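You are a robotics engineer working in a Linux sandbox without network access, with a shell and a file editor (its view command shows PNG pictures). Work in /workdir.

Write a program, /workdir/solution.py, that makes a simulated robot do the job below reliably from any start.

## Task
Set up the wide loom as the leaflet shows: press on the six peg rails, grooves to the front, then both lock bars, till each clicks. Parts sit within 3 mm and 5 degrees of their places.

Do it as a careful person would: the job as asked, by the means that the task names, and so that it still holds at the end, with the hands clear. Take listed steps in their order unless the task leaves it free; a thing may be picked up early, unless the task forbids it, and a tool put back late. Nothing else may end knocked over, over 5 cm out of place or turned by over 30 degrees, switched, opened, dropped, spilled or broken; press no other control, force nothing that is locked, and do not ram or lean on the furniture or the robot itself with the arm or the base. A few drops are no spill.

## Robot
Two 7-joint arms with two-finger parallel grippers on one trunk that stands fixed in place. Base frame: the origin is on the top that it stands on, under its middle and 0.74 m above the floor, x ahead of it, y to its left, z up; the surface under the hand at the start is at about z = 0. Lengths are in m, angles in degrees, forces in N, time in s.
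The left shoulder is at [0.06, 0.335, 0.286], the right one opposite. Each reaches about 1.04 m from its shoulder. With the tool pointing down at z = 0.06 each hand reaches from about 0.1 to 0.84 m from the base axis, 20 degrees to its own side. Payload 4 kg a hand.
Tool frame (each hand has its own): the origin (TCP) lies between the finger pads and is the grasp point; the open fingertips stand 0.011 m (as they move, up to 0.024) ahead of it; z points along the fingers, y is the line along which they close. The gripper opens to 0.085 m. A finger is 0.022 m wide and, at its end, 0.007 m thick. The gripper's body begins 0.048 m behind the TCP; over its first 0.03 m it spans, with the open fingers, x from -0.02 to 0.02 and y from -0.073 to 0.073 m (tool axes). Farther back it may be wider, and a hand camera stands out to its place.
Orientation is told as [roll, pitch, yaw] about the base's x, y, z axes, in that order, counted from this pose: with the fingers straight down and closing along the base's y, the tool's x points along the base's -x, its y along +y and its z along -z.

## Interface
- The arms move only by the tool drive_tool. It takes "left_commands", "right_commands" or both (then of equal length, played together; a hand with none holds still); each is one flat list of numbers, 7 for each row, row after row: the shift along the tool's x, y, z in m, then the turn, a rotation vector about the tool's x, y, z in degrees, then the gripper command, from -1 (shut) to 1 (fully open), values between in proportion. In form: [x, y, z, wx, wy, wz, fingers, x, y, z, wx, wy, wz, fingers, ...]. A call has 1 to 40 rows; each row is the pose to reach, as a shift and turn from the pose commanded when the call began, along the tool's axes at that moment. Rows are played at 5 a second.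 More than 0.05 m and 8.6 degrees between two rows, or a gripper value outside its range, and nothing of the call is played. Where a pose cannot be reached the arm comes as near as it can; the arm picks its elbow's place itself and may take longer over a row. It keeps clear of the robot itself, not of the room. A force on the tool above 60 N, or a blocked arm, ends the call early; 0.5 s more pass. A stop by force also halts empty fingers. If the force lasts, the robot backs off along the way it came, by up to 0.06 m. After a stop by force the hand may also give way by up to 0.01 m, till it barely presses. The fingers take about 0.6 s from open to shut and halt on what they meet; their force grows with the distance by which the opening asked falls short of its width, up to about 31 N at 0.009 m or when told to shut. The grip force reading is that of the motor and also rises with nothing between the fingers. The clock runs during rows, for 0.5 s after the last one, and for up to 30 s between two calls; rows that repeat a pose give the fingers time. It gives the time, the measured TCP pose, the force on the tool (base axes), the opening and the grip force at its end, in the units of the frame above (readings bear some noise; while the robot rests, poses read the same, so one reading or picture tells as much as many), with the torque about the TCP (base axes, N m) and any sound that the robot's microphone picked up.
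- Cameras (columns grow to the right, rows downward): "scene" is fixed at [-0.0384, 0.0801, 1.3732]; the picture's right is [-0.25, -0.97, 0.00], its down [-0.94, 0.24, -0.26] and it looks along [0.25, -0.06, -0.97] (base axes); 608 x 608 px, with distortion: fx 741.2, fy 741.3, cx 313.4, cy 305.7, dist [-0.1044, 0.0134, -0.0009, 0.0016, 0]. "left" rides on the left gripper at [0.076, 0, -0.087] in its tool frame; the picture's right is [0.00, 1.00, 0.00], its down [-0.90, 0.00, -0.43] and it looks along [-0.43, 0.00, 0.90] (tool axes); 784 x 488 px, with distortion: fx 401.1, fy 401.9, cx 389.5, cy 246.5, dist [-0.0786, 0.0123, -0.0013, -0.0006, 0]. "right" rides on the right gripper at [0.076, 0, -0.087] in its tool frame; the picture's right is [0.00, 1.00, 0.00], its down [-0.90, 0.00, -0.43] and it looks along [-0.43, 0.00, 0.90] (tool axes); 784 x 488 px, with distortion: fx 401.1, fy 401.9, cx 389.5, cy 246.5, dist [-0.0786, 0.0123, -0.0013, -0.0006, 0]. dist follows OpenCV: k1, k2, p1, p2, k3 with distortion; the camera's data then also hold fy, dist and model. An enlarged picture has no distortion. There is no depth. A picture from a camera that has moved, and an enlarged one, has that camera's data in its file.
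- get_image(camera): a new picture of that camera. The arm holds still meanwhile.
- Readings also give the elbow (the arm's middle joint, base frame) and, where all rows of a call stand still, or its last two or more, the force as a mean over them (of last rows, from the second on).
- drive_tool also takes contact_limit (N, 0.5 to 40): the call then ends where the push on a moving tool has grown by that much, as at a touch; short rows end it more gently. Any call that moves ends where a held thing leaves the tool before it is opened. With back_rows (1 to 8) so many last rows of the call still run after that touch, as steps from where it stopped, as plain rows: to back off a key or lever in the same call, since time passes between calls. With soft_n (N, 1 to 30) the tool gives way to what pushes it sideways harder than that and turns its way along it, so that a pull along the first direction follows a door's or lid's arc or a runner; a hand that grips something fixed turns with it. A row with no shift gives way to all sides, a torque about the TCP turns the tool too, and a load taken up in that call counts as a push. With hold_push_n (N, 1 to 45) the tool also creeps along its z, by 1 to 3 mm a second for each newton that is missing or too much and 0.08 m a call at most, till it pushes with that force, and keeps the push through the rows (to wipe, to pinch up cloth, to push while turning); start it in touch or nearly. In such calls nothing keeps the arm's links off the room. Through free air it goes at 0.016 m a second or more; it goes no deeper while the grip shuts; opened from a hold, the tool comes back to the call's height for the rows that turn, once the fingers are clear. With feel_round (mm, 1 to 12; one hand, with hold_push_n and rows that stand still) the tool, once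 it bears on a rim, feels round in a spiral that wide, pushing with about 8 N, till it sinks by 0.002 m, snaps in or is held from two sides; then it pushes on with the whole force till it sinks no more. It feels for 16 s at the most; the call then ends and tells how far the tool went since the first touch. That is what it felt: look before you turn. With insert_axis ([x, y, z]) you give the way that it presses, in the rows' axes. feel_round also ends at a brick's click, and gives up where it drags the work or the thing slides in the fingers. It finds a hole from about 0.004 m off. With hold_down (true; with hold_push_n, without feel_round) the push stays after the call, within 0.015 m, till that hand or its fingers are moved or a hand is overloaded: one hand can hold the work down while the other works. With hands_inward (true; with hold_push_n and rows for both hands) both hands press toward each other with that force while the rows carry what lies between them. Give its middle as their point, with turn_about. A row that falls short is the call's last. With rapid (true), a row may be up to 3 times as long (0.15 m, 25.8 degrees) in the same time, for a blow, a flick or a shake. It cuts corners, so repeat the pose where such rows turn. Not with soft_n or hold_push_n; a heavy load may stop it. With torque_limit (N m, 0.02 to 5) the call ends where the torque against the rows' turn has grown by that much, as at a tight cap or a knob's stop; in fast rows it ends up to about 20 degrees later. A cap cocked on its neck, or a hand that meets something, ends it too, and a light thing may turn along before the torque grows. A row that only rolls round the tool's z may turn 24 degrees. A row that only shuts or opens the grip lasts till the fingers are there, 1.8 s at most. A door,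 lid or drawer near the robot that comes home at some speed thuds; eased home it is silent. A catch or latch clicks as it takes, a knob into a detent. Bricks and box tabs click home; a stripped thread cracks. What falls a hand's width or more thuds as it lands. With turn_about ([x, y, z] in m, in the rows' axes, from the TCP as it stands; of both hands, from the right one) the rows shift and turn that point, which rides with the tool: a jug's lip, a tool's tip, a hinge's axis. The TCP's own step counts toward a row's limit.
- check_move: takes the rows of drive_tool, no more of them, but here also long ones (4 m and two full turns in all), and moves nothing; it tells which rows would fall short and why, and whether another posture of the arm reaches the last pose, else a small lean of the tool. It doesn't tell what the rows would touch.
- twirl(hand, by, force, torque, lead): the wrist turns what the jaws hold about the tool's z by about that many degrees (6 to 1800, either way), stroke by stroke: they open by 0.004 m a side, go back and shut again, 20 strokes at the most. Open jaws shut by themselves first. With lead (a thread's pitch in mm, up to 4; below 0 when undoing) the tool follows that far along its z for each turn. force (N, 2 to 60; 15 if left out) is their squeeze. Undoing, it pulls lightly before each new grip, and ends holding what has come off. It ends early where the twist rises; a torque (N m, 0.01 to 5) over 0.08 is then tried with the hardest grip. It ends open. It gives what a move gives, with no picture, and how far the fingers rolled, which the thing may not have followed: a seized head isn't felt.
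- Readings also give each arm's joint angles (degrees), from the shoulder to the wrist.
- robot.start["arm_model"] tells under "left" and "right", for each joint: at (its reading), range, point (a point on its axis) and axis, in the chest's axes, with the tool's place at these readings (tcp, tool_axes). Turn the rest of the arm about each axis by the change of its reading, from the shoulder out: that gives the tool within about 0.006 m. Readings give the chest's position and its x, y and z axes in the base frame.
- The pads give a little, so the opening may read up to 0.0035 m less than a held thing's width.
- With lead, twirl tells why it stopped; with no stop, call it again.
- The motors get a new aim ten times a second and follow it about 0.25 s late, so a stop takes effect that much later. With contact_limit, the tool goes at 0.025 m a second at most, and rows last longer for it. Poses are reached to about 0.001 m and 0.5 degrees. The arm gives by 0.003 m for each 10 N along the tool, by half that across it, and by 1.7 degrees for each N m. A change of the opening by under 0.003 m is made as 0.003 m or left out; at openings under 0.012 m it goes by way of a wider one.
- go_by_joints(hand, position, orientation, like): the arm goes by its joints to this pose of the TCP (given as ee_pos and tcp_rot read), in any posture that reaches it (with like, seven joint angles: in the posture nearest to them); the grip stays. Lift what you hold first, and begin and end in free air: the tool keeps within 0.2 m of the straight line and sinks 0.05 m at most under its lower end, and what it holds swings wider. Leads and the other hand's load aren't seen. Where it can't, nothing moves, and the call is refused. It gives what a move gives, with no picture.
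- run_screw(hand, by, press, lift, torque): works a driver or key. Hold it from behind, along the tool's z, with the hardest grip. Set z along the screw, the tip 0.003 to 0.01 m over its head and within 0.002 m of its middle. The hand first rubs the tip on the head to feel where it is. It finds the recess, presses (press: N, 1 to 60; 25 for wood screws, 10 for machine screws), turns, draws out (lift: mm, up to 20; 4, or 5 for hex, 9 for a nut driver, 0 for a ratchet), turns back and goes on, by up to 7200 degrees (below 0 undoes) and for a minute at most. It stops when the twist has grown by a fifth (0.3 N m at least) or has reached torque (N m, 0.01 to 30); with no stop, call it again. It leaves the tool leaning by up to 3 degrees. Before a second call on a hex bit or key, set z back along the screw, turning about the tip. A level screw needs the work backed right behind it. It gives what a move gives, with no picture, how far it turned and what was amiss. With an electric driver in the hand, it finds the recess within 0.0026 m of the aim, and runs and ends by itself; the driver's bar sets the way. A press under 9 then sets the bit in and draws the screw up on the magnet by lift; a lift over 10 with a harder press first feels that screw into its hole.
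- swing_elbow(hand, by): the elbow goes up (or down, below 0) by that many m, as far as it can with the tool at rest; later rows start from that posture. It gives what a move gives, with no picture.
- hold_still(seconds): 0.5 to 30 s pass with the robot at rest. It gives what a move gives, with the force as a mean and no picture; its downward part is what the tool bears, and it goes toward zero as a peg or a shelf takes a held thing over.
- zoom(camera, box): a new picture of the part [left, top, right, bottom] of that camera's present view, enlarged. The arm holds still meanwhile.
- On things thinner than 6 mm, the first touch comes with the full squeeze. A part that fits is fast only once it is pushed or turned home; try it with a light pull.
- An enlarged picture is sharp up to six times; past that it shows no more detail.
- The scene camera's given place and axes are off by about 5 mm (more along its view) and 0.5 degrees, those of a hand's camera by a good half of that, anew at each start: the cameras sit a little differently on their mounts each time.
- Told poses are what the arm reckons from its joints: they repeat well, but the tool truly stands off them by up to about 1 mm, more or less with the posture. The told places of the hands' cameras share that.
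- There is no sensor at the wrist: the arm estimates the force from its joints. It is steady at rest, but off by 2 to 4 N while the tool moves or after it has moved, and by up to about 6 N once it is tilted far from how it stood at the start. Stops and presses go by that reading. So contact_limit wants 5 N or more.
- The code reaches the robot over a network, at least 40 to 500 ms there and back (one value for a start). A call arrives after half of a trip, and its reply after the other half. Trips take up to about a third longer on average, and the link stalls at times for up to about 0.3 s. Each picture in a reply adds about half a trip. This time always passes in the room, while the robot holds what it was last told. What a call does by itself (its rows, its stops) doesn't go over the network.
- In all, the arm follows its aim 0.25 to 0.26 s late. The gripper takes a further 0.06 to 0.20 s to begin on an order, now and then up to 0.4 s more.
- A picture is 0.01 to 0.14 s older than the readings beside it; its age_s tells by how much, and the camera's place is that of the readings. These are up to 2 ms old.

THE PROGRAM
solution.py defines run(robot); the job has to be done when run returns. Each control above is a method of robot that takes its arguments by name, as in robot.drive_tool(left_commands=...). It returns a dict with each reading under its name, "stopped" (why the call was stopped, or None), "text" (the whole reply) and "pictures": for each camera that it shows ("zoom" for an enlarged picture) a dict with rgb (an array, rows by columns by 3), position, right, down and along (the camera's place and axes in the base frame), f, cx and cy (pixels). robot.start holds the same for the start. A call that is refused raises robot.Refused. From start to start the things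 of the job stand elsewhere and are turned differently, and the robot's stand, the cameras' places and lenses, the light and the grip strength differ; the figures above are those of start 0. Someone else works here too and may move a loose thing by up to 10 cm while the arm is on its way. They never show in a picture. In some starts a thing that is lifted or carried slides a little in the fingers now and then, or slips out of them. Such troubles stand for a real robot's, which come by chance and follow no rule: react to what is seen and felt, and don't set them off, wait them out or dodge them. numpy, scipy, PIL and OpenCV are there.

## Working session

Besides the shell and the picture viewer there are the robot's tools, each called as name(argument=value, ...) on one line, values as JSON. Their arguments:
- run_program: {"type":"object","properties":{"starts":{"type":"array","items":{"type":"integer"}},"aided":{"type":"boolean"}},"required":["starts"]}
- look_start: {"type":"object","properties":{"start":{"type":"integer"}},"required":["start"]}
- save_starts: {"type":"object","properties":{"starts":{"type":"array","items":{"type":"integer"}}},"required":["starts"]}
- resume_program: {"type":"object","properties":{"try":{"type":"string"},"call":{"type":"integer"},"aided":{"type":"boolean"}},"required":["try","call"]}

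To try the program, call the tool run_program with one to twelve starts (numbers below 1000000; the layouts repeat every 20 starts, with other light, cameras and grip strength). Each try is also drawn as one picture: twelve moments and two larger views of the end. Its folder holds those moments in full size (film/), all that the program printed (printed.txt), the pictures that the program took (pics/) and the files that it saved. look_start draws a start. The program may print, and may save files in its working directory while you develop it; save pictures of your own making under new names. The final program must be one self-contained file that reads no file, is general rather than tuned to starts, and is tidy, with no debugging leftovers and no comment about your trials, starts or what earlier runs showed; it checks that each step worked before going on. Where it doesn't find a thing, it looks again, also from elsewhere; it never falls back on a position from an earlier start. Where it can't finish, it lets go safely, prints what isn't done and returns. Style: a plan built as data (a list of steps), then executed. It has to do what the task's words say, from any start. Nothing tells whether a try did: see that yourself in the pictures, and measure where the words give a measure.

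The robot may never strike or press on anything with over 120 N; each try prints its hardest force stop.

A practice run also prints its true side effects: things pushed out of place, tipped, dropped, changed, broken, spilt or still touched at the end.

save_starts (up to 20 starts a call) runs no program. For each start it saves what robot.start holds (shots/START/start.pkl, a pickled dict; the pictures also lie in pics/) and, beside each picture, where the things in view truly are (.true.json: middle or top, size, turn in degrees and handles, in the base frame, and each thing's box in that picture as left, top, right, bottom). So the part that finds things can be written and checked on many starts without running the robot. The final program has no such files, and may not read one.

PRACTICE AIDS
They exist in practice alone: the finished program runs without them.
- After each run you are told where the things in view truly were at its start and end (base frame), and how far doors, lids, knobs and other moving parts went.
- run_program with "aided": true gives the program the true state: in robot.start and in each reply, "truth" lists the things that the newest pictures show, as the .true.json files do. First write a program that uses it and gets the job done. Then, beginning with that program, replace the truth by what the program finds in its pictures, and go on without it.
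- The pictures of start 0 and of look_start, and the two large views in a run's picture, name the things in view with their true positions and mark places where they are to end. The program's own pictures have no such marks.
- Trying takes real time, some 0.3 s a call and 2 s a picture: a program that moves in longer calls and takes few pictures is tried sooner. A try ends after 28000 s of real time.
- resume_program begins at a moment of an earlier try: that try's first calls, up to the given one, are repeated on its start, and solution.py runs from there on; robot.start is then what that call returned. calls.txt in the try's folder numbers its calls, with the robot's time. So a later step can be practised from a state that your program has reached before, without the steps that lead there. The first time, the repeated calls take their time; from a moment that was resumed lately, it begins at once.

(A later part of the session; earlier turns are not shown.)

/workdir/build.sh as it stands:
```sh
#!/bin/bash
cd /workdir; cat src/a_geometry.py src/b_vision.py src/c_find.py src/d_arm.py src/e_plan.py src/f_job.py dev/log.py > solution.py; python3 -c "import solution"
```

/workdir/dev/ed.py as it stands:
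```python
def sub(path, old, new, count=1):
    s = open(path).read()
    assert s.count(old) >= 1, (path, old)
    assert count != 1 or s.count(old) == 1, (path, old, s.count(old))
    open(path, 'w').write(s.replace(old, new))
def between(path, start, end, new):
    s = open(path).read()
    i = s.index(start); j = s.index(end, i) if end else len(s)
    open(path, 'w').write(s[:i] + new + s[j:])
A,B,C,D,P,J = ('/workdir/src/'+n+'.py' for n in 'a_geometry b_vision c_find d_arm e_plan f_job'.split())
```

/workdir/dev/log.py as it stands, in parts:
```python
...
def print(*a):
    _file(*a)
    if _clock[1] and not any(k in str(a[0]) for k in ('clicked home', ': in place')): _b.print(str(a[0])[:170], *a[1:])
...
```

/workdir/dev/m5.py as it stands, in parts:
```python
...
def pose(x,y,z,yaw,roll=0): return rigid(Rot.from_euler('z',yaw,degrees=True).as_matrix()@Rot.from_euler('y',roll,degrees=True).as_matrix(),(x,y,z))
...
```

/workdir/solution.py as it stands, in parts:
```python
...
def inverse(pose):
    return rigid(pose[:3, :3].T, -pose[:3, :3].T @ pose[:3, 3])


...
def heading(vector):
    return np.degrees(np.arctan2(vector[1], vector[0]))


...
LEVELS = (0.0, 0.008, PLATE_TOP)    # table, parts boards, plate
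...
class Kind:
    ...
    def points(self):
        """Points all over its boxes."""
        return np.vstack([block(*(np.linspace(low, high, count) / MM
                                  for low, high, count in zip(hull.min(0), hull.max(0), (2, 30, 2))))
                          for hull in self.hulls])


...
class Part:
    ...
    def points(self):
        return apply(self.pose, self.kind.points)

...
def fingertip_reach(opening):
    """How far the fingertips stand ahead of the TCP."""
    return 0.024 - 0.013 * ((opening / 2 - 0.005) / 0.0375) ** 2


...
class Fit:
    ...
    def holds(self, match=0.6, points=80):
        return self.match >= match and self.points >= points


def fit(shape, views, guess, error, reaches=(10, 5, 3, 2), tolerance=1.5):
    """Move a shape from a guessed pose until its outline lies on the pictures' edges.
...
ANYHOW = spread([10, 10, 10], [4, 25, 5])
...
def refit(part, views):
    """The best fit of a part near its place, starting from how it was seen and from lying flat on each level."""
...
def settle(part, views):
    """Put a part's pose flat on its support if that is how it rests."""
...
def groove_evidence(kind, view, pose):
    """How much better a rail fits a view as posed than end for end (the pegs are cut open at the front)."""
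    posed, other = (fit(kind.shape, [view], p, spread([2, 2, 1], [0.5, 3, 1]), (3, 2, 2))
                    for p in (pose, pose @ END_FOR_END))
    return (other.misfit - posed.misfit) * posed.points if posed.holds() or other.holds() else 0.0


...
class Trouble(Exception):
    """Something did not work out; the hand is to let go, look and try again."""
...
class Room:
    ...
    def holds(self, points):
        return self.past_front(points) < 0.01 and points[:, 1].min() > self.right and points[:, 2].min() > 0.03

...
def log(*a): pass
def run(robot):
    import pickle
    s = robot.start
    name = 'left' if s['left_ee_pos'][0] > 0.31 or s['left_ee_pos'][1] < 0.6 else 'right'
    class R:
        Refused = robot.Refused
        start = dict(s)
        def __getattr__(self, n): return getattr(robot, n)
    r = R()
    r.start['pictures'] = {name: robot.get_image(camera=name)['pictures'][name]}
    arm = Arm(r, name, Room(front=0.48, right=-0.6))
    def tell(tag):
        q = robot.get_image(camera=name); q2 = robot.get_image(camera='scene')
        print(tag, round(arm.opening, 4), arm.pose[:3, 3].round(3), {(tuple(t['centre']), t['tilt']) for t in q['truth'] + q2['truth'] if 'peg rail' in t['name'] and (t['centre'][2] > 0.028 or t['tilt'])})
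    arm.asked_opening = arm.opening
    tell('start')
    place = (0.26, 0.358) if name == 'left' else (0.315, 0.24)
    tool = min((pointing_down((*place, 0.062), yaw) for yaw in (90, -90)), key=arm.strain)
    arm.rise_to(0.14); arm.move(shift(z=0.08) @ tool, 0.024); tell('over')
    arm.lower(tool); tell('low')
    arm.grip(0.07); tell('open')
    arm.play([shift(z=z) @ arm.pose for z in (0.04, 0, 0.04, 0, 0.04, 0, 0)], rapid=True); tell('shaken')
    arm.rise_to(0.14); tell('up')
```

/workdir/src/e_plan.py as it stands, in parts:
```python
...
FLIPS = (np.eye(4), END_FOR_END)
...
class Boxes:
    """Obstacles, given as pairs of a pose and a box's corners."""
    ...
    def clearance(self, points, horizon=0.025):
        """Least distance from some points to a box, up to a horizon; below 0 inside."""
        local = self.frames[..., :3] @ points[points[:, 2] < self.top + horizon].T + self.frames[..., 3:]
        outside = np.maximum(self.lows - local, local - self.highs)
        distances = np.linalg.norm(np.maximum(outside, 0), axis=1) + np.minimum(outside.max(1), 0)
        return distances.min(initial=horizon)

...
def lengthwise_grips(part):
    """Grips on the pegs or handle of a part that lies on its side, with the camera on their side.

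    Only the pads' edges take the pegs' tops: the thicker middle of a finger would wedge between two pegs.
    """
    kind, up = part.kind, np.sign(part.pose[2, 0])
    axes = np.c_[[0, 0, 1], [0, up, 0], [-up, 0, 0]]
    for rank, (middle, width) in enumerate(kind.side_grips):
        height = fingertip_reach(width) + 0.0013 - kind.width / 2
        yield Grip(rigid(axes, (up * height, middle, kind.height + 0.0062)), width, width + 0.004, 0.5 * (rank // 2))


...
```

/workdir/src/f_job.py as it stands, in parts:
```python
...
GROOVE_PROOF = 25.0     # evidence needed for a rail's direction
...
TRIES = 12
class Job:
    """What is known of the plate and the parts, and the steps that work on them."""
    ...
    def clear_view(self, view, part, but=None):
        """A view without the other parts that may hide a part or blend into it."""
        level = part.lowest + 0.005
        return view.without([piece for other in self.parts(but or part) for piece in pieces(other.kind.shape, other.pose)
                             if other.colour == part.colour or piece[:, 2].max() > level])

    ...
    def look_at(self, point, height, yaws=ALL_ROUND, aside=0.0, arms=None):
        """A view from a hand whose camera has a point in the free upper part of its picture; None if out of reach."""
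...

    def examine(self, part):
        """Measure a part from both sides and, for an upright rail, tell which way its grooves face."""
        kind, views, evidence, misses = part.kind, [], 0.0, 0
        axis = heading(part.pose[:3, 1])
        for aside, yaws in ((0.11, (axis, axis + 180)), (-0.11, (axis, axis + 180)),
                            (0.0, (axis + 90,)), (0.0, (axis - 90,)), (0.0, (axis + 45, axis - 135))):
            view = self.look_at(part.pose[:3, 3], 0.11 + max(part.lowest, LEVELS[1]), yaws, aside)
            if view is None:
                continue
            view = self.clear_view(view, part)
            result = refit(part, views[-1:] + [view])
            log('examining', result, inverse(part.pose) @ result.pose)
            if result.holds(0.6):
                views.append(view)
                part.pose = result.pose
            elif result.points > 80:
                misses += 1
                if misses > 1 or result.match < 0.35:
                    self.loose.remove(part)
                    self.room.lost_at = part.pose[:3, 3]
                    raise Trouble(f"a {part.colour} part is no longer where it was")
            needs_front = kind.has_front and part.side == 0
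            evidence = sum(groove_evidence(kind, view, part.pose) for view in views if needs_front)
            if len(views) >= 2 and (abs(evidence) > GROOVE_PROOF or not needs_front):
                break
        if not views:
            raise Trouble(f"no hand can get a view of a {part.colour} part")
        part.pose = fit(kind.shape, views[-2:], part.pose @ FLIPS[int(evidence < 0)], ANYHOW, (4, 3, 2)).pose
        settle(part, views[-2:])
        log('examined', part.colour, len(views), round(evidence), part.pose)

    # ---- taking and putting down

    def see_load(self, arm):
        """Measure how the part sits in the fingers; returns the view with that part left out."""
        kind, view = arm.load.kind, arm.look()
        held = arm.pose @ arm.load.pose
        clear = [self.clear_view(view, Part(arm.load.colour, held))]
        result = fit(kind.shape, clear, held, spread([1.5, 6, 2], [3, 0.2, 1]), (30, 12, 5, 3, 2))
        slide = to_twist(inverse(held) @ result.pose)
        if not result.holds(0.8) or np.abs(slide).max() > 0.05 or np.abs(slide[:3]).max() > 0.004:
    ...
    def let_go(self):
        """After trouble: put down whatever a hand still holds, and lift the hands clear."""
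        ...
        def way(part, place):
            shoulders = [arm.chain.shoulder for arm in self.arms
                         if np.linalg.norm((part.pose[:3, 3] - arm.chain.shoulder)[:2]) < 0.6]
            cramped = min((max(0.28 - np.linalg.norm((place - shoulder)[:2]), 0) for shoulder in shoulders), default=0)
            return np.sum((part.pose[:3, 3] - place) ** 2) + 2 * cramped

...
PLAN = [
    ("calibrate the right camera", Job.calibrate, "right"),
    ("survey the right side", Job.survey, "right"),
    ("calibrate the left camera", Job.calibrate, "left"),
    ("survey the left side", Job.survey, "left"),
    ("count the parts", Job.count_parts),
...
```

View /workdir/v/a.png

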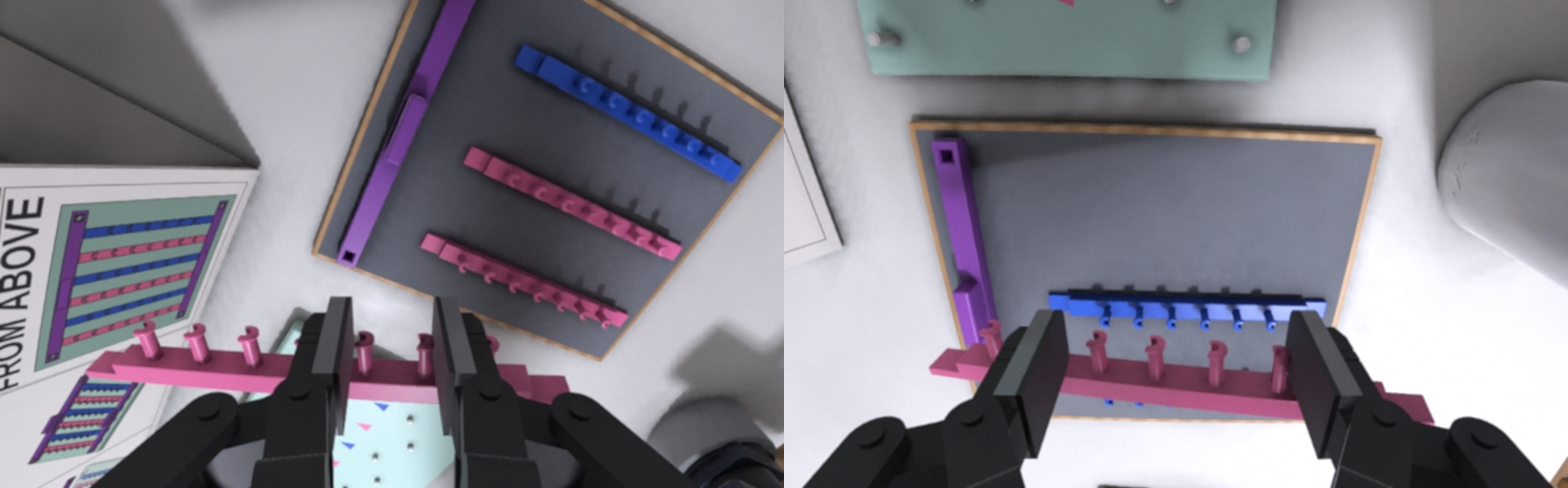

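```bash
cd /workdir && cat > /tmp/e.py <<'EOF'
import sys; sys.path.insert(0,'dev')
from ed import *
sub(P, "height = fingertip_reach(width) + 0.0013 - kind.width / 2", "height = fingertip_reach(width) + 0.0024 - kind.width / 2")
sub(P, "kind.height + 0.0062", "kind.height + 0.0068")
between(J, "    def examine(self, part):", "    # ---- taking and putting down", '''    def examine(self, part):
        """Measure a part from both sides and, for an upright rail, tell which way its grooves face."""
        kind, whole, views, evidence, misses = part.kind, [], [], 0.0, 0
        axis = heading(part.pose[:3, 1])
        for aside, yaws in ((0.11, (axis, axis + 180)), (-0.11, (axis, axis + 180)),
                            (0.0, (axis + 90,)), (0.0, (axis - 90,)), (0.0, (axis + 45, axis - 135))):
            view = self.look_at(part.pose[:3, 3], 0.11 + max(part.lowest, LEVELS[1]), yaws, aside)
            if view is None:
                continue
            whole.append(view)
            view = self.clear_view(view, part)
            result = refit(part, views[-1:] + [view])
            log('examining', result, inverse(part.pose) @ result.pose)
            if result.holds(0.6):
                views.append(view)
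                part.pose = result.pose
            elif result.points > 80:
                misses += 1
                if misses > 1 or result.match < 0.35:
                    self.loose.remove(part)
                    self.room.lost_at = part.pose[:3, 3]
                    raise Trouble(f"a {part.colour} part is no longer where it was")
            needs_front = kind.has_front and part.side == 0
            evidence = sum(groove_evidence(kind, view, part.pose) for view in views if needs_front)
            if len(views) >= 2 and (abs(evidence) > GROOVE_PROOF or not needs_front):
                break
        if not views:
            raise Trouble(f"no hand can get a view of a {part.colour} part")
        part.pose = fit(kind.shape, views[-2:], part.pose @ FLIPS[int(evidence < 0)], ANYHOW, (4, 3, 2)).pose
        settle(part, views[-2:])
        log('examined', part.colour, len(views), round(evidence), part.pose)
        self.measure_neighbours(part, whole[-2:])

    def measure_neighbours(self, part, views):
        """Measure again the loose parts that lie close enough to a part to be in the fingers' way."""
        bounds = Boxes([(part.pose, hull) for hull in part.kind.hulls])
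        for other in self.loose:
            if other is not part and bounds.clearance(other.points[15::30], 0.04) < 0.04:
                clear = [self.clear_view(view, other) for view in views]
                result = refit(other, clear)
                log('neighbour', other.colour, result, other.pose, result.pose)
                if result.holds(0.6, 200):
                    other.pose = result.pose
                    settle(other, clear)

''')
sub(J, "bounds.clearance(other.points[15::30], 0.04)", "bounds.clearance(other.points, 0.04)")
between(J, "def run(robot):", None, '''def attempt(job, name, action, *arguments):
    """Carry out one step, letting go and starting it afresh after trouble; tells whether it got done."""
    for _ in range(TRIES):
        try:
            action(job, *arguments)
        except Trouble as trouble:
            print(f"{name}: {trouble}")
            job.let_go()
        else:
            for arm in job.arms:
                arm.shunned.clear()
            return True
    return False


def run(robot):
    job = Job(robot)
    for number, step in enumerate(PLAN):
        if not attempt(job, *step):
            attempt(job, *PLAN[-1])
            print("Not done: " + "; ".join(name for name, *_ in PLAN[number:]))
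            return
    print("The loom is set up.")
''')
EOF
python3 /tmp/e.py; ./build.sh; cat > dev/weak.py <<'EOF'

PRESS_IN_HAND = 6.0
_secure = Job.secure
def _sec(job, seats):
    if len(seats) == 6: job.room.clicks -= 1
    _secure(job, seats)
    job.room.clicks = len(job.seated)
PLAN[:] = [(n, _sec if a is _secure else a, *r) for n, a, *r in PLAN]
EOF
cat dev/weak.py >> solution.py
```

```text
(no output)
```

run_program(starts=[18,24])

```text
start 18: the program ran to its end; ended at 983 s after 543 calls; force stops 0; side effects: none; picture: runs/024_start18/film.png
truly, at the start (base frame, m): wide loom plate middle [0.31, 0.116, 0.017], turned -95.0 degrees; pink peg rail middle [0.296, 0.307, 0.019], turned -93.0 degrees; blue peg rail middle [0.304, 0.437, 0.019], turned -93.0 degrees; pink peg rail middle [0.347, -0.16, 0.019], turned -92.0 degrees; blue peg rail middle [0.3, 0.372, 0.019], turned -93.0 degrees; pink peg rail middle [0.349, -0.095, 0.019], turned -92.0 degrees; blue peg rail middle [0.346, -0.225, 0.019], turned -92.0 degrees; purple lock bar middle [0.433, 0.364, 0.021], turned -93.0 degrees; purple lock bar middle [0.48, -0.164, 0.021], turned -92.0 degrees; wide loom leaflet middle [0.62, 0.125, 0.133], turned -90.0 degrees; right rail board middle [0.375, -0.161, 0.004], turned -92.0 degrees; left rail board middle [0.328, 0.37, 0.004], turned -93.0 degrees; yellow tie-dyed t-shirt middle [0.306, 0.671, 0.034], its own corners (two of the hem, then the upper outer ends) [[0.385, 0.679, 0.002], [0.314, 0.668, 0.001], [0.257, 0.769, 0.001], [0.36, 0.595, 0.001]], the middle of its top edge [0.218, 0.695, 0.008], 20% lying open
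truly, at the end (base frame, m): wide loom plate middle [0.312, 0.116, 0.017], turned -95.0 degrees; pink peg rail middle [0.318, 0.191, 0.027], turned -95.0 degrees; blue peg rail middle [0.316, 0.161, 0.027], turned -95.0 degrees; pink peg rail middle [0.308, 0.071, 0.027], turned -95.0 degrees; blue peg rail middle [0.31, 0.101, 0.027], turned -95.0 degrees; pink peg rail middle [0.313, 0.131, 0.027], turned -95.0 degrees; blue peg rail middle [0.305, 0.041, 0.027], turned -95.0 degrees; purple lock bar middle [0.229, 0.123, 0.033], turned 85.0 degrees; purple lock bar middle [0.394, 0.109, 0.033], turned -95.0 degrees; yellow tie-dyed t-shirt middle [0.306, 0.671, 0.034], its own corners (two of the hem, then the upper outer ends) [[0.385, 0.679, 0.002], [0.314, 0.668, 0.001], [0.257, 0.769, 0.001], [0.36, 0.595, 0.001]], the middle of its top edge [0.218, 0.695, 0.008], 20% lying open; right rail board middle [0.375, -0.161, 0.004], turned -92.0 degrees; left rail board middle [0.328, 0.37, 0.004], turned -93.0 degrees
press on the pink rail in lane 1: the pink part slipped out of the fingers
press on the pink rail in lane 1: the pink part slipped out of the fingers
standing up a pink part
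The loom is set up.
cpu 26.3 elbow [-0.3781, 0.5098]

start 24: the program ran to its end; ended at 1180 s after 601 calls; force stops 0; side effects: none; picture: runs/024_start24/film.png
truly, at the start (base frame, m): wide loom plate middle [0.24, 0.076, 0.017], turned -101.0 degrees; pink peg rail middle [0.257, 0.275, 0.019], turned -89.0 degrees; blue peg rail middle [0.254, 0.405, 0.019], turned -89.0 degrees; pink peg rail middle [0.275, -0.225, 0.019], turned -93.0 degrees; blue peg rail middle [0.262, 0.327, 0.014], turned -102.0 degrees; pink peg rail middle [0.265, -0.156, 0.014], turned 88.0 degrees; blue peg rail middle [0.272, -0.29, 0.019], turned -93.0 degrees; purple lock bar middle [0.388, 0.343, 0.021], turned -89.0 degrees; purple lock bar middle [0.408, -0.231, 0.021], turned -93.0 degrees; wide loom leaflet middle [0.565, 0.064, 0.133], turned -89.0 degrees; left rail board middle [0.283, 0.341, 0.004], turned -89.0 degrees; right rail board middle [0.303, -0.226, 0.004], turned -93.0 degrees; yellow tie-dyed t-shirt middle [0.256, 0.621, 0.034], its own corners (two of the hem, then the upper outer ends) [[0.335, 0.629, 0.002], [0.264, 0.618, 0.001], [0.207, 0.719, 0.001], [0.31, 0.545, 0.001]], the middle of its top edge [0.168, 0.645, 0.008], 20% lying open
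truly, at the end (base frame, m): wide loom plate middle [0.241, 0.077, 0.017], turned -101.0 degrees; pink peg rail middle [0.255, 0.15, 0.027], turned -101.0 degrees; blue peg rail middle [0.25, 0.121, 0.027], turned -101.0 degrees; pink peg rail middle [0.233, 0.032, 0.027], turned -101.0 degrees; blue peg rail middle [0.238, 0.062, 0.027], turned -101.0 degrees; pink peg rail middle [0.244, 0.091, 0.027], turned -101.0 degrees; blue peg rail middle [0.227, 0.003, 0.027], turned -101.0 degrees; purple lock bar middle [0.323, 0.061, 0.033], turned 79.0 degrees; purple lock bar middle [0.16, 0.092, 0.033], turned -101.0 degrees; yellow tie-dyed t-shirt middle [0.256, 0.621, 0.034], its own corners (two of the hem, then the upper outer ends) [[0.335, 0.629, 0.002], [0.264, 0.618, 0.001], [0.207, 0.719, 0.001], [0.31, 0.545, 0.001]], the middle of its top edge [0.168, 0.645, 0.008], 20% lying open; right rail board middle [0.303, -0.226, 0.004], turned -93.0 degrees; left rail board middle [0.283, 0.341, 0.004], turned -89.0 degrees
standing up a pink part
press on the pink rail in lane 3: the pink rail in lane 3 did not click
standing up a blue part
The loom is set up.
cpu 29.6 elbow [-0.4332, 0.4509]
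```

```bash
cd /workdir && cat build.sh && wc -l src/*.py && ls runs | tail -30 && cat src/a_geometry.py src/b_vision.py
```

```text
#!/bin/bash
cd /workdir; cat src/a_geometry.py src/b_vision.py src/c_find.py src/d_arm.py src/e_plan.py src/f_job.py dev/log.py > solution.py; python3 -c "import solution"
  237 src/a_geometry.py
  218 src/b_vision.py
  156 src/c_find.py
  349 src/d_arm.py
  122 src/e_plan.py
  598 src/f_job.py
 1680 total
013_start13
013_start15
013_start17
013_start2
013_start6
014_start0
015_start12
015_start2
015_start4
015_start6
016_start2
017_start12
018_start6
019_start6
020_start12
021_start19
021_start2
021_start20
021_start32
021_start33
021_start9
022_start11
022_start14
022_start16
022_start5
022_start7
022_start8
023_start8
024_start18
024_start24
"""Set up the wide loom: press three pink rails, three blue rails and two lock bars onto the plate.

Every part is located by fitting its known outline to the hand cameras' pictures.  Lengths are
in metres, except where a shape is given in millimetres.
"""
import copy
import functools
import itertools
from dataclasses import dataclass

import cv2
import numpy as np
from scipy.ndimage import maximum_filter1d
from scipy.optimize import least_squares
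from scipy.spatial.transform import Rotation

MM = 0.001
UP = np.array([0.0, 0.0, 1.0])


# ---------------------------------------------------------------- rigid motions

def rigid(rotation=np.eye(3), position=(0, 0, 0)):
    pose = np.eye(4)
    pose[:3, :3], pose[:3, 3] = rotation, position
    return pose


def shift(x=0.0, y=0.0, z=0.0):
    return rigid(position=(x, y, z))


def turn(axis, degrees):
    return rigid(Rotation.from_euler(axis, degrees, degrees=True).as_matrix())


def from_twist(twist):
    return rigid(Rotation.from_rotvec(twist[3:]).as_matrix(), twist[:3])


def to_twist(pose):
    return np.r_[pose[:3, 3], Rotation.from_matrix(pose[:3, :3]).as_rotvec()]


def inverse(pose):
    return rigid(pose[:3, :3].T, -pose[:3, :3].T @ pose[:3, 3])


def apply(pose, points):
    return np.asarray(points, float) @ pose[:3, :3].T + pose[:3, 3]


def heading(vector):
    return np.degrees(np.arctan2(vector[1], vector[0]))


def wrap(degrees):
    return (degrees + 180.0) % 360.0 - 180.0


def tilt(pose):
    """Angle between a thing's own up and the vertical, in degrees."""
    return np.degrees(np.arccos(np.clip(pose[2, 2], -1, 1)))


def levelled(pose):
    """The level frame at a pose whose y keeps the pose's heading."""
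    return shift(*pose[:3, 3]) @ turn("z", heading(pose[:3, 1]) - 90)


def spread(shifts_mm, turns_deg):
    """Expected error of a pose along and about the axes of its level frame."""
    return np.r_[np.multiply(shifts_mm, MM), np.radians(turns_deg)]


FINGERS_DOWN = turn("y", 180)


def pointing_down(position, yaw):
    return shift(*position) @ turn("z", yaw) @ FINGERS_DOWN


# ---------------------------------------------------------------- the kit
# Plate frame: on its top face, x to the right, y to the back (the way the printed arrows point).
# Part frame: under its middle, y along it, z up; a rail's grooves face -y.

@dataclass
class Solid:
    """A convex piece of a shape.  It hides pieces of the same or a lower layer."""
    colour: str
    corners: np.ndarray
    layer: int = 2
    weight: float = 1.0


def block(xs, ys, zs):
    return np.array(list(itertools.product(xs, ys, zs)), float) * MM


def bevelled(xs, ys, zs, bevel):
    x, y, z = ((low + bevel, high - bevel) for low, high in (xs, ys, zs))
    return np.vstack([block(xs, y, z), block(x, ys, z), block(x, y, zs)])


def column(x, y, rings, arc=(0, 330), sides=12):
    """Corners of a round piece from its (radius, height) rings."""
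    a = np.radians(np.linspace(*arc, sides))
    return np.vstack([np.c_[x + r * np.cos(a), y + r * np.sin(a), np.full(sides, z)]
                      for r, z in rings]) * MM


def moved(shape, pose):
    return [Solid(s.colour, apply(pose, s.corners), s.layer, s.weight) for s in shape]


def pieces(shape, pose):
    return [apply(pose, solid.corners) for solid in shape]


PLATE_TOP = 0.016
LEVELS = (0.0, 0.008, PLATE_TOP)    # table, parts boards, plate
STUDS = {"pink": (-50, 40), "blue": (-30, 50)}
LANES = [(-75 + 30 * i, ("pink", "blue")[i % 2]) for i in range(6)]
POSTS = [(x, y) for x in (-94, 94) for y in (-83, 83)]
PLATE_CORNERS = block((-110, 110), (-100, 100), (0,))
END_FOR_END = turn("z", 180)


@dataclass
class Kind:
    """One sort of part: how it looks, the room that it takes and where it is gripped."""
    shape: list
    hulls: list         # boxes round it, as corners
    length: float
    width: float
    height: float
    grip_width: float   # upright grip: width, height of the fingertips, places along it
    grip_floor: float
    grip_places: tuple
    side_grips: list    # lengthwise grips for standing it up: (middle, width)
    hover: float        # height over its seat at which it clears the studs or posts
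    press_place: float  # where along it a push from above bears evenly
    has_front: bool

    def points(self):
        """Points all over its boxes."""
        return np.vstack([block(*(np.linspace(low, high, count) / MM
                                  for low, high, count in zip(hull.min(0), hull.max(0), (2, 30, 2))))
                          for hull in self.hulls])


def rail_kind(colour, pegs):
    shape = [Solid(colour, bevelled((-6, 6), ys, (0, height), 0.5))
             for ys, height in (((-89, -73), 4), ((-75, 75), 9), ((73, 89), 4))]
    for y in pegs:
        for rings in ([(3.2, 9), (3.2, 23)], [(4, 20.9), (4, 22.5)]):
            shape.append(Solid(colour, column(0, y, rings, (-30, 210), 9)))
    hulls = [block((-6, 6), (-75, 75), (0, 9)), block((-6, 6), (-89, 89), (0, 4)),
             block((-4, 4), (pegs[0] - 4, pegs[-1] + 4), (9, 23))]
    side_grips = [(end * (pegs[-1] - span / 2) * MM, (span + 8) * MM) for span in (40, 20) for end in (-1, 1)]
    return Kind(shape, hulls, 0.178, 0.012, 0.023, 0.012, 0.0013, (0.018, 0.032, 0.004, 0.046),
                side_grips, 0.010, np.mean(STUDS[colour]) * MM, True)


def bar_kind():
    shape = [Solid("purple", bevelled((-7, 7), (-102, 102), (0, 11), 0.4), 3),
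             Solid("purple", bevelled((-4.7, 4.7), (-20, 20), (9, 26.2), 1.4), 3)]
    hulls = [block((-7, 7), (-102, 102), (0, 11)), block((-5, 5), (-20, 20), (11, 26))]
    return Kind(shape, hulls, 0.204, 0.014, 0.026, 0.010, 0.0128, (0.017, 0.022), [(0.0, 0.040)], 0.019, 0.0, False)


def plate_shape():
    shape = [Solid("mint", bevelled((-109.8, 109.8), (-99.8, 99.8), (-16, 0), 1.8), 0, 0.4)]
    for x, colour in LANES:
        arrow = np.array([[x - 4.75, -5.9, 0], [x + 4.75, -5.9, 0], [x, 8.1, 0]]) * MM
        shape.append(Solid(colour, arrow, 1, 1.5))
        shape += [Solid("grey", column(x, y, [(2.65, 0), (2.65, 4), (1.7, 5)]), 1, 0.4)
                  for y in STUDS[colour]]
    return shape + [Solid("grey", column(x, y, [(3.1, 0), (3.1, 15.8), (2.1, 16.8)]), 1, 0.4) for x, y in POSTS]


KINDS = {"pink": rail_kind("pink", range(-60, 61, 20)), "blue": rail_kind("blue", range(-50, 51, 20)),
         "purple": bar_kind()}
PLATE = plate_shape()
PLATE_HULLS = ([block((-110, 110), (-100, 100), (-16, 0))]
               + [block((x - 3, x + 3), (y - 3, y + 3), (0, 17)) for x, y in POSTS]
               + [block((x - 2.5, x + 2.5), (y - 2.5, y + 2.5), (0, 5)) for x, colour in LANES for y in STUDS[colour]])
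OVER_PLATE = block((-110, 110), (-100, 100), (-2, 60))
TABLE_HULL = block((-2000, 2000), (-2000, 2000), (-100, 0))
BOARD_HULL = block((-110, 110), (-130, 130), (-8, 0))
SNAG_HULL = block((-25, 25), (-100, 100), (-50, 0))
BOARD = [Solid("wood", BOARD_HULL, 0)]


@dataclass(eq=False)
class Seat:
    """A part's place on the plate."""
    name: str
    colour: str
    pose: np.ndarray


@dataclass(eq=False)
class Part:
    """A loose part and where it was seen last."""
    colour: str
    pose: np.ndarray
    stray: bool = False     # turned up after the parts were counted
    snag: float = None      # height at which the fingers met something beside it

    @property
    def kind(self):
        return KINDS[self.colour]

    @property
    def points(self):
        return apply(self.pose, self.kind.points)

    @property
    def lowest(self):
        return self.points[:, 2].min()

    @property
    def roll(self):
        """Its turn about its own length, from upright."""
        return -np.degrees(np.arctan2(self.pose[2, 0], self.pose[2, 2]))

    @property
    def side(self):
        """The nearest roll at which it has a side on top."""
        return 90 * round(self.roll / 90)


SEATS = [Seat(f"{colour} rail in lane {i + 1}", colour, shift(x=x * MM)) for i, (x, colour) in enumerate(LANES)]
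SEATS += [Seat(f"{end} lock bar", "purple", shift(0, y, 0.004) @ turn("z", 90))
          for end, y in (("front", -0.083), ("back", 0.083))]


# ---------------------------------------------------------------- pictures

# In the plane of redness and blueness: hue, chroma of the full colour, strictness about the hue.
TINTS = {"pink": (20, 0.16, 1.0), "purple": (60, 0.20, 1.0), "blue": (114, 0.22, 0.75),
         "mint": (196, 0.05, 0.4), "wood": (315, 0.08, 0.6)}


def fingertip_reach(opening):
    """How far the fingertips stand ahead of the TCP."""
    return 0.024 - 0.013 * ((opening / 2 - 0.005) / 0.0375) ** 2


def white_balance(rgb):
    """Channel gains that make the pale table top neutral."""
    pixels = rgb.reshape(-1, 3)[::7].astype(float)
    high, low = pixels.max(1), pixels.min(1)
    pale = pixels[(high - low < 0.3 * high) & (low > 70) & (high < 250)]
    return 1 / np.median(pale / pale[:, 1:2], axis=0) if len(pale) > 100 else np.ones(3)


def lookup(image, pixels, how=cv2.INTER_NEAREST):
    image = image.view(np.uint8) if image.dtype == bool else image
    return cv2.remap(image, pixels[..., 0].astype(np.float32), pixels[..., 1].astype(np.float32), how)


class View:
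    """An undistorted picture with its camera's pose, its colour masks and its usable area."""

    def __init__(self, picture, gains, mount_error=np.eye(4)):
        left, _, right = np.linalg.svd(np.c_[picture["right"], picture["down"], picture["along"]])
        self.told = rigid(left @ right, picture["position"])
        self.pose = self.told @ mount_error
        border = 24
        height, width = picture["rgb"].shape[:2]
        self.focal = np.array([picture["f"], picture.get("fy", picture["f"])], float)
        self.centre = np.array([picture["cx"], picture["cy"]], float) + border
        raw, flat = ([[self.focal[0], 0, c[0]], [0, self.focal[1], c[1]], [0, 0, 1]]
                     for c in (self.centre - border, self.centre))
        us, vs = cv2.initUndistortRectifyMap(
            np.array(raw), np.array(picture.get("dist", np.zeros(5)), float), None, np.array(flat),
            (width + 2 * border, height + 2 * border), cv2.CV_32FC1)
        self.rgb = cv2.remap((picture["rgb"] * gains).astype(np.float32), us, vs, cv2.INTER_LINEAR)
        self.usable = (us > 1) & (us < width - 2) & (vs > 1) & (vs < height - 2)

        red, green, blue = cv2.split(cv2.GaussianBlur(self.rgb, (0, 0), 0.7))
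        total = red + green + blue + 30
        redness, blueness = (red - green) / total, (blue - green) / total
        self.strength = {}
        for colour, (hue, chroma, strictness) in TINTS.items():
            cos, sin = np.cos(np.radians(hue)), np.sin(np.radians(hue))
            along, across = cos * redness + sin * blueness, cos * blueness - sin * redness
            self.strength[colour] = np.clip((along - strictness * np.abs(across)) / chroma, 0, 1).astype(np.float32)
        self.strength["grey"] = np.clip(1 - 1.3 * self.strength["mint"] - self.strength["pink"]
                                        - self.strength["blue"] - self.strength["purple"], 0, 1)

    def mask(self, colour):
        return self.strength[colour] > 0.55

    def project(self, points):
        """Pixels and depths of points given in the base frame."""
        local = apply(inverse(self.pose), points)
        depth = np.maximum(local[..., 2], 1e-3)
        return local[..., :2] / depth[..., None] * self.focal + self.centre, depth

    def on_level(self, pixels, height):
        """Where the rays through some pixels meet a level plane."""
        rays = np.c_[(pixels - self.centre) / self.focal, np.ones(len(pixels))] @ self.pose[:3, :3].T
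        return self.pose[:3, 3] + rays * (height - self.pose[2, 3]) / np.minimum(rays[:, 2:], -1e-3)

    def paint(self, pieces):
        """Mask of the area that some convex pieces (base frame) cover."""
        mask = np.zeros(self.usable.shape, np.uint8)
        for corners in pieces:
            pixels, depth = self.project(corners)
            if depth.min() > 0.01:
                hull = cv2.convexHull(np.round(pixels * 8).astype(np.int32))
                cv2.fillConvexPoly(mask, hull, 1, shift=3)
        return mask > 0

    def without(self, pieces, margin=2):
        """The same view with the area of some convex pieces left out."""
        rest, kernel = copy.copy(self), np.ones((2 * margin + 1,) * 2, np.uint8)
        rest.usable = self.usable & (cv2.dilate(self.paint(pieces).view(np.uint8), kernel) == 0)
        return rest

    def without_fingers(self, tool, opening):
        tip, inner = fingertip_reach(opening) / MM, opening / 2 / MM
        pieces = []
        for side in (-1, 1):
            def section(half_width, near, far, z):
                return block((-half_width, half_width), (side * near, side * far), (z,))
            knuckle = section(15, inner + 4, inner + 23, tip - 38)
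            pieces += [np.vstack([section(11.5, inner, inner + 9, tip + 0.5),
                                  section(11.5, inner, inner + 18, tip - 38)]),
                       np.vstack([knuckle, section(20, 8, 74, -55)])]
        return self.without([apply(tool, piece) for piece in pieces])


# ---------------------------------------------------------------- fitting a shape to pictures

def outline(view, shape, pose, gap=2.5):
    """Visible points of a shape's outline: own-frame place, pixel, outward normal and solid."""
    hulls, found = [], []
    for index, solid in enumerate(shape):
        pixels, depth = view.project(apply(pose, solid.corners))
        if depth.min() < 0.02:
            continue
        first = cv2.convexHull(pixels.astype(np.float32), returnPoints=False).ravel()
        second = np.roll(first, -1)
        side = pixels[second] - pixels[first]
        length = np.linalg.norm(side, axis=1) + 1e-9
        normal = np.c_[side[:, 1], -side[:, 0]] / length[:, None]
        hulls.append((index, normal, (normal * pixels[first]).sum(1)))
        ends = np.cumsum(length)
        along = np.arange(gap / 2, ends[-1], gap * (1 if solid.layer else 2))
        edge = np.searchsorted(ends, along)
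        a, b = first[edge], second[edge]
        share = 1 - (ends[edge] - along) / length[edge]
        in_space = share * depth[a] / (share * depth[a] + (1 - share) * depth[b])
        found.append(np.c_[solid.corners[a] + in_space[:, None] * (solid.corners[b] - solid.corners[a]),
                           pixels[a] + share[:, None] * side[edge], normal[edge],
                           np.full(len(edge), index)])
    found = np.vstack(found + [np.zeros((0, 8))])
    found = found[((found[:, 3:5] > 0) & (found[:, 3:5] < view.usable.shape[::-1])).all(1)]
    if len(found):
        found = found[lookup(view.usable, found[None, :, 3:5])[0] > 0]
    owner = found[:, 7].astype(int)
    layers = np.array([solid.layer for solid in shape])
    seen = np.ones(len(found), bool)
    for index, normal, offset in hulls:
        below = (owner != index) & (layers[owner] <= layers[index])
        for out in (1.0, 3.0):
            seen &= ~(below & ((found[:, 3:5] + out * found[:, 5:7]) @ normal.T < offset + 0.5).all(1))
    return found[seen, :3], found[seen, 3:5], found[seen, 5:7], owner[seen]


def edge_offsets(view, pixels, normals, colours, reach):
    """Distance along each normal to the nearest place where the colour ends (nan if none)."""
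    steps = np.arange(-reach - 3, reach + 3.01, 0.5)
    lines = pixels[:, None] + steps[None, :, None] * normals[:, None]
    strength = np.zeros(lines.shape[:2])
    for colour in set(colours):
        strength[colours == colour] = lookup(view.strength[colour], lines[colours == colour], cv2.INTER_LINEAR)
    usable = lookup(view.usable, lines) > 0
    total = np.c_[np.zeros(len(lines)), np.cumsum(strength, 1)]
    k = np.arange(6, len(steps) - 6)
    before, after = (total[:, k + 1] - total[:, k - 3]) / 4, (total[:, k + 5] - total[:, k + 1]) / 4
    drop = before - after
    is_end = ((drop > 0.2) & (after < 0.6 * before) & (drop >= maximum_filter1d(drop, 7, axis=1))
              & usable[:, k - 6] & usable[:, k + 6])
    offsets = steps[k[np.where(is_end, np.abs(steps[k]), 1e3).argmin(1)]] + 0.25
    for _ in range(3):
        across = offsets[:, None] + np.linspace(-2.25, 2.25, 10)
        profile = lookup(view.rgb, pixels[:, None] + across[..., None] * normals[:, None], cv2.INTER_LINEAR)
        outer = profile[:, -2:].mean(1)
        contrast = profile[:, :2].mean(1) - outer
        cover = np.einsum("nkc,nc->nk", profile[:, 2:-2] - outer[:, None], contrast)
        offsets += 0.5 * np.clip(cover / ((contrast ** 2).sum(1)[:, None] + 1), 0, 1).sum(1) - 1.5
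    return np.where(is_end.any(1), offsets, np.nan)


def edge_terms(view, shape, pose, reach):
    """Edge offsets, their derivatives by a twist of the shape, and their weights.

    A part's lower edges count less: the glossy sides above them mirror what it stands on.
    """
    points, pixels, normals, owner = outline(view, shape, pose)
    if not len(points):
        return np.zeros(0), np.zeros((0, 6)), np.zeros(0)
    offsets = edge_offsets(view, pixels, normals, np.array([s.colour for s in shape])[owner], reach)
    relative = inverse(view.pose) @ pose
    local = apply(relative, points)
    slope = normals * view.focal / local[:, 2:]
    slope = np.c_[slope, -(slope * local[:, :2]).sum(1) / local[:, 2]] @ relative[:3, :3]
    soles = np.array([(s.corners @ pose[2, :3]).min() if s.layer > 1 else -np.inf for s in shape])
    weights = np.array([s.weight for s in shape])[owner] * np.where(points @ pose[2, :3] < soles[owner] + MM, 0.35, 1)
    return offsets, np.c_[slope, np.cross(points, slope)], weights


@dataclass
class Fit:
    pose: np.ndarray
    match: float    # share of the outline that lies on an edge of its colour, in the worst view
    misfit: float   # mean capped square of the edge offsets
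    points: int

    def holds(self, match=0.6, points=80):
        return self.match >= match and self.points >= points


def fit(shape, views, guess, error, reaches=(10, 5, 3, 2), tolerance=1.5):
    """Move a shape from a guessed pose until its outline lies on the pictures' edges.

    A seventh unknown takes up how much the lens fattens or thins every outline.
    """
    to_level = np.eye(7)
    to_level[:3, :3] = to_level[3:6, 3:6] = (inverse(levelled(guess)) @ guess)[:3, :3]
    stiffness = to_level.T @ np.diag(np.r_[error, 0.25] ** -2.0) @ to_level
    pose = guess
    for reach in reaches:
        offsets, slopes, weights = map(np.concatenate, zip(*(edge_terms(v, shape, pose, reach) for v in views)))
        hit = np.isfinite(offsets)
        offsets, slopes, weights = offsets[hit], np.c_[slopes[hit], np.ones(hit.sum())], weights[hit]
        away, step = np.r_[to_twist(inverse(guess) @ pose), 0], np.zeros(7)
        for scale in (reach, reach / 2, reach / 4, reach / 4):
            trust = weights ** 2 / (1 + ((offsets - slopes @ step) / scale) ** 2) / 2
            step = np.linalg.solve((slopes.T * trust) @ slopes + stiffness,
                                   (slopes.T * trust) @ offsets - stiffness @ away)
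        pose = pose @ from_twist(step[:6])
    terms = [edge_terms(view, shape, pose, 3) for view in views]
    terms = [(np.fmin(np.abs(offsets), tolerance), weights) for offsets, _, weights in terms if len(offsets) >= 30]
    if not terms:
        return Fit(pose, 0.0, np.inf, 0)
    gaps, weights = map(np.concatenate, zip(*terms))
    match = min(np.average(g < tolerance, weights=w) for g, w in terms)
    return Fit(pose, match, np.average(gaps ** 2, weights=weights), len(gaps))
```

```bash
cd /workdir && cat src/c_find.py
```

```text
# ---------------------------------------------------------------- finding things

ON_LEVEL = spread([6, 6, 0.2], [0.15, 0.3, 4])
ANYHOW = spread([10, 10, 10], [4, 25, 5])
CELL = 0.002
TABLE_GRID = np.stack(np.meshgrid(np.arange(0.04, 0.60, CELL), np.arange(-0.66, 0.82, CELL), [PLATE_TOP],
                                  indexing="ij"), axis=-1)[:, :, 0]


def patches(view, mask, least_area, bridge=0.0):
    """Patches of a mask, joined across gaps, as points on the plate's level; largest first."""
    top_view = lookup(mask & view.usable, np.clip(view.project(TABLE_GRID)[0], -1, 9999))
    top_view = cv2.morphologyEx(top_view, cv2.MORPH_OPEN, np.ones((2, 2), np.uint8))
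    disc = cv2.getStructuringElement(cv2.MORPH_ELLIPSE, (2 * int(bridge / CELL / 2) + 1,) * 2)
    labels = cv2.connectedComponents(cv2.dilate(top_view, disc))[1] * top_view
    areas = np.bincount(labels.ravel()) * CELL ** 2
    return [TABLE_GRID[labels == i][:, :2] for i in np.argsort(-areas) if i and areas[i] >= least_area]


def strips(view, colour, known=()):
    """Straight, narrow stretches of a colour outside some known pieces: (middle, heading, length)."""
    explained = cv2.dilate(view.paint(known).view(np.uint8), np.ones((7, 7), np.uint8)) > 0
    joined = cv2.morphologyEx(view.mask(colour).view(np.uint8), cv2.MORPH_CLOSE, np.ones((3, 3), np.uint8)) > 0
    angles = np.radians(np.arange(0, 180, 2))
    normals = np.c_[-np.sin(angles), np.cos(angles)]
    found = []
    for points in patches(view, joined & ~explained, 3e-4, 0.032):
        for _ in range(4):
            if len(points) * CELL ** 2 < 3e-4:
                break
            across = (points - points.mean(0)) @ normals.T
            bins = np.arange(-0.2, 0.2, CELL)
            fill = np.array([np.convolve(np.histogram(a, bins)[0], [1, 2, 3, 3, 3, 2, 1], "same") for a in across.T])
            best, place = np.unravel_index(fill.argmax(), fill.shape)
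            off = np.abs(across[:, best] - bins[place] - CELL / 2)
            core = points[off < 0.010]
            axis = np.linalg.svd(core - core.mean(0), full_matrices=False)[2][0]
            low, high = np.percentile((core - core.mean(0)) @ axis, [0.5, 99.5])
            if high - low > 0.04 and np.sum((off > 0.018) & (off < 0.028)) < 0.35 * len(core):
                found.append((np.r_[core.mean(0) + axis * (low + high) / 2, PLATE_TOP], heading(axis), high - low))
            points = points[off > 0.020]
    return found


def identify(view, colour, strip):
    """The part, lying on any side, that best explains a strip; None if there is none."""
    kind = KINDS[colour]
    middle, angle, length = strip
    axis, spare = turn("z", angle)[:3, 0], (kind.length - length) / 2
    middles = [middle] if abs(spare) < 0.012 else [middle + spare * axis, middle - spare * axis]
    if spare < -0.005:
        middles.append(middle + (view.pose[:3, 3] - middle) * (1 - kind.length / length))
    best = None
    for rolls in ((0, 90, -90), (45, -45, 180, 135, -135)):
        for place, roll in itertools.product(middles, rolls):
            guess = shift(*place) @ turn("z", angle - 90) @ turn("y", roll) @ shift(z=-0.006)
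            result = fit(kind.shape, [view], guess, ANYHOW, (14, 8, 5, 3, 2))
            plausible = -0.006 < Part(colour, result.pose).lowest < 0.055 and abs(result.pose[2, 1]) < 0.5
            if plausible and result.holds(0.55, 120) and (best is None or result.misfit < best.misfit):
                best = result
        if best is not None and best.holds(0.88):
            break
    return best and Part(colour, best.pose)


def refit(part, views):
    """The best fit of a part near its place, starting from how it was seen and from lying flat on each level."""
    middle = apply(part.pose, [0, 0, 0.006])
    guesses = [shift(*middle[:2], level + 0.006) @ rigid(levelled(part.pose)[:3, :3]) @ turn("y", roll) @ shift(z=-0.006)
               for level in LEVELS for roll in (0, 90, -90)]
    results = [fit(part.kind.shape, views, guess, ANYHOW, (12, 8, 5, 3, 2)) for guess in [part.pose] + guesses]
    return min(results, key=lambda result: result.misfit + 0.1 * (result.pose[2, 2] < 0.95))


def settle(part, views):
    """Put a part's pose flat on its support if that is how it rests."""
    pose, side = part.pose, part.side
    if abs(pose[2, 1]) < 0.025 and abs(part.roll - side) < 7 and abs(side) < 180:
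        for level in LEVELS:
            height = level + (part.kind.width / 2 if side else 0)
            if abs(pose[2, 3] - height) < 0.003:
                flat = shift(z=height - pose[2, 3]) @ levelled(pose) @ turn("y", side)
                refined = levelled(fit(part.kind.shape, views, flat, ON_LEVEL, (5, 3, 2)).pose)
                part.pose = shift(z=height - refined[2, 3]) @ refined @ turn("y", side)


def groove_evidence(kind, view, pose):
    """How much better a rail fits a view as posed than end for end (the pegs are cut open at the front)."""
    posed, other = (fit(kind.shape, [view], p, spread([2, 2, 1], [0.5, 3, 1]), (3, 2, 2))
                    for p in (pose, pose @ END_FOR_END))
    return (other.misfit - posed.misfit) * posed.points if posed.holds() or other.holds() else 0.0


def mint_patch(view):
    """Points of the plate's top in a view, or None."""
    found = patches(view, view.mask("mint"), 2e-4)
    if not found or sum(map(len, found)) * CELL ** 2 < 0.006:
        return None
    middle = found[0].mean(0)
    return np.vstack([p for p in found if np.linalg.norm(p.mean(0) - middle) < 0.13])


def find_plate(view, shape):
    """The best fit of the plate to a view, trying every turn at every corner of the mint patch."""
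    points = mint_patch(view)
    if points is None:
        return None
    corners = cv2.boxPoints(cv2.minAreaRect((points / MM).astype(np.float32))) * MM
    angle, middle = heading(corners[1] - corners[0]), corners.mean(0)
    guesses = []
    for quarter, corner in itertools.product(range(4), corners):
        frame = turn("z", angle + 90 * quarter)
        own = np.sign((corner - middle) @ frame[:2, :2]) * [0.11, 0.10]
        guess = shift(*(corner - frame[:2, :2] @ own), PLATE_TOP) @ frame
        if all(np.abs(guess - other).max() > 0.006 for other in guesses):
            guesses.append(guess)
    best = min((fit(shape, [view], guess, spread([10, 10, 5], [0.5, 0.5, 4]), (20, 12, 6, 3, 2)) for guess in guesses),
               key=lambda result: result.misfit)
    return best if best.holds(0.6, 150) else None


def find_board(views, parts):
    """The pose of the board that some parts lie on, or None."""
    rails = [part for part in parts if part.kind.has_front]
    if not rails or not views:
        return None
    middle = np.mean([part.pose[:2, 3] for part in parts], axis=0)
    guesses = [shift(*middle, LEVELS[1]) @ rigid(levelled(rail.pose)[:3, :3]) @ shift(across)
               for rail in rails for across in (-0.02, 0.02)]
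    best = min((fit(BOARD, views, guess, spread([30, 30, 0.2], [0.1, 0.1, 6]), (40, 40, 20, 10, 5, 3), 3)
                for guess in guesses), key=lambda result: result.misfit)
    log('board', best, best.pose)
    return shift(z=LEVELS[1] - best.pose[2, 3]) @ levelled(best.pose) if best.holds(0.6) else None


def solve_mount(sightings):
    """A hand camera's mounting error from (told camera pose, plate in the camera's frame) pairs.

    Returns the error, the plate's pose and the largest disagreement between the sightings.
    """
    first = levelled(sightings[0][0] @ sightings[0][1])
    first[2, 3] = PLATE_TOP

    def unpack(x):
        return from_twist(x[:6]), first @ shift(x[6], x[7]) @ turn("z", np.degrees(x[8]))

    def gaps(x):
        mount, plate = unpack(x)
        return np.concatenate([apply(told @ mount @ seen, PLATE_CORNERS) - apply(plate, PLATE_CORNERS)
                               for told, seen in sightings]).ravel()

    prior = spread([4, 4, 4], [0.5, 0.5, 0.5])
    x = least_squares(lambda x: np.r_[gaps(x) / 0.0005, x[:6] / prior], np.zeros(9), x_scale=0.001).x
    return *unpack(x), np.abs(gaps(x)).max()
```

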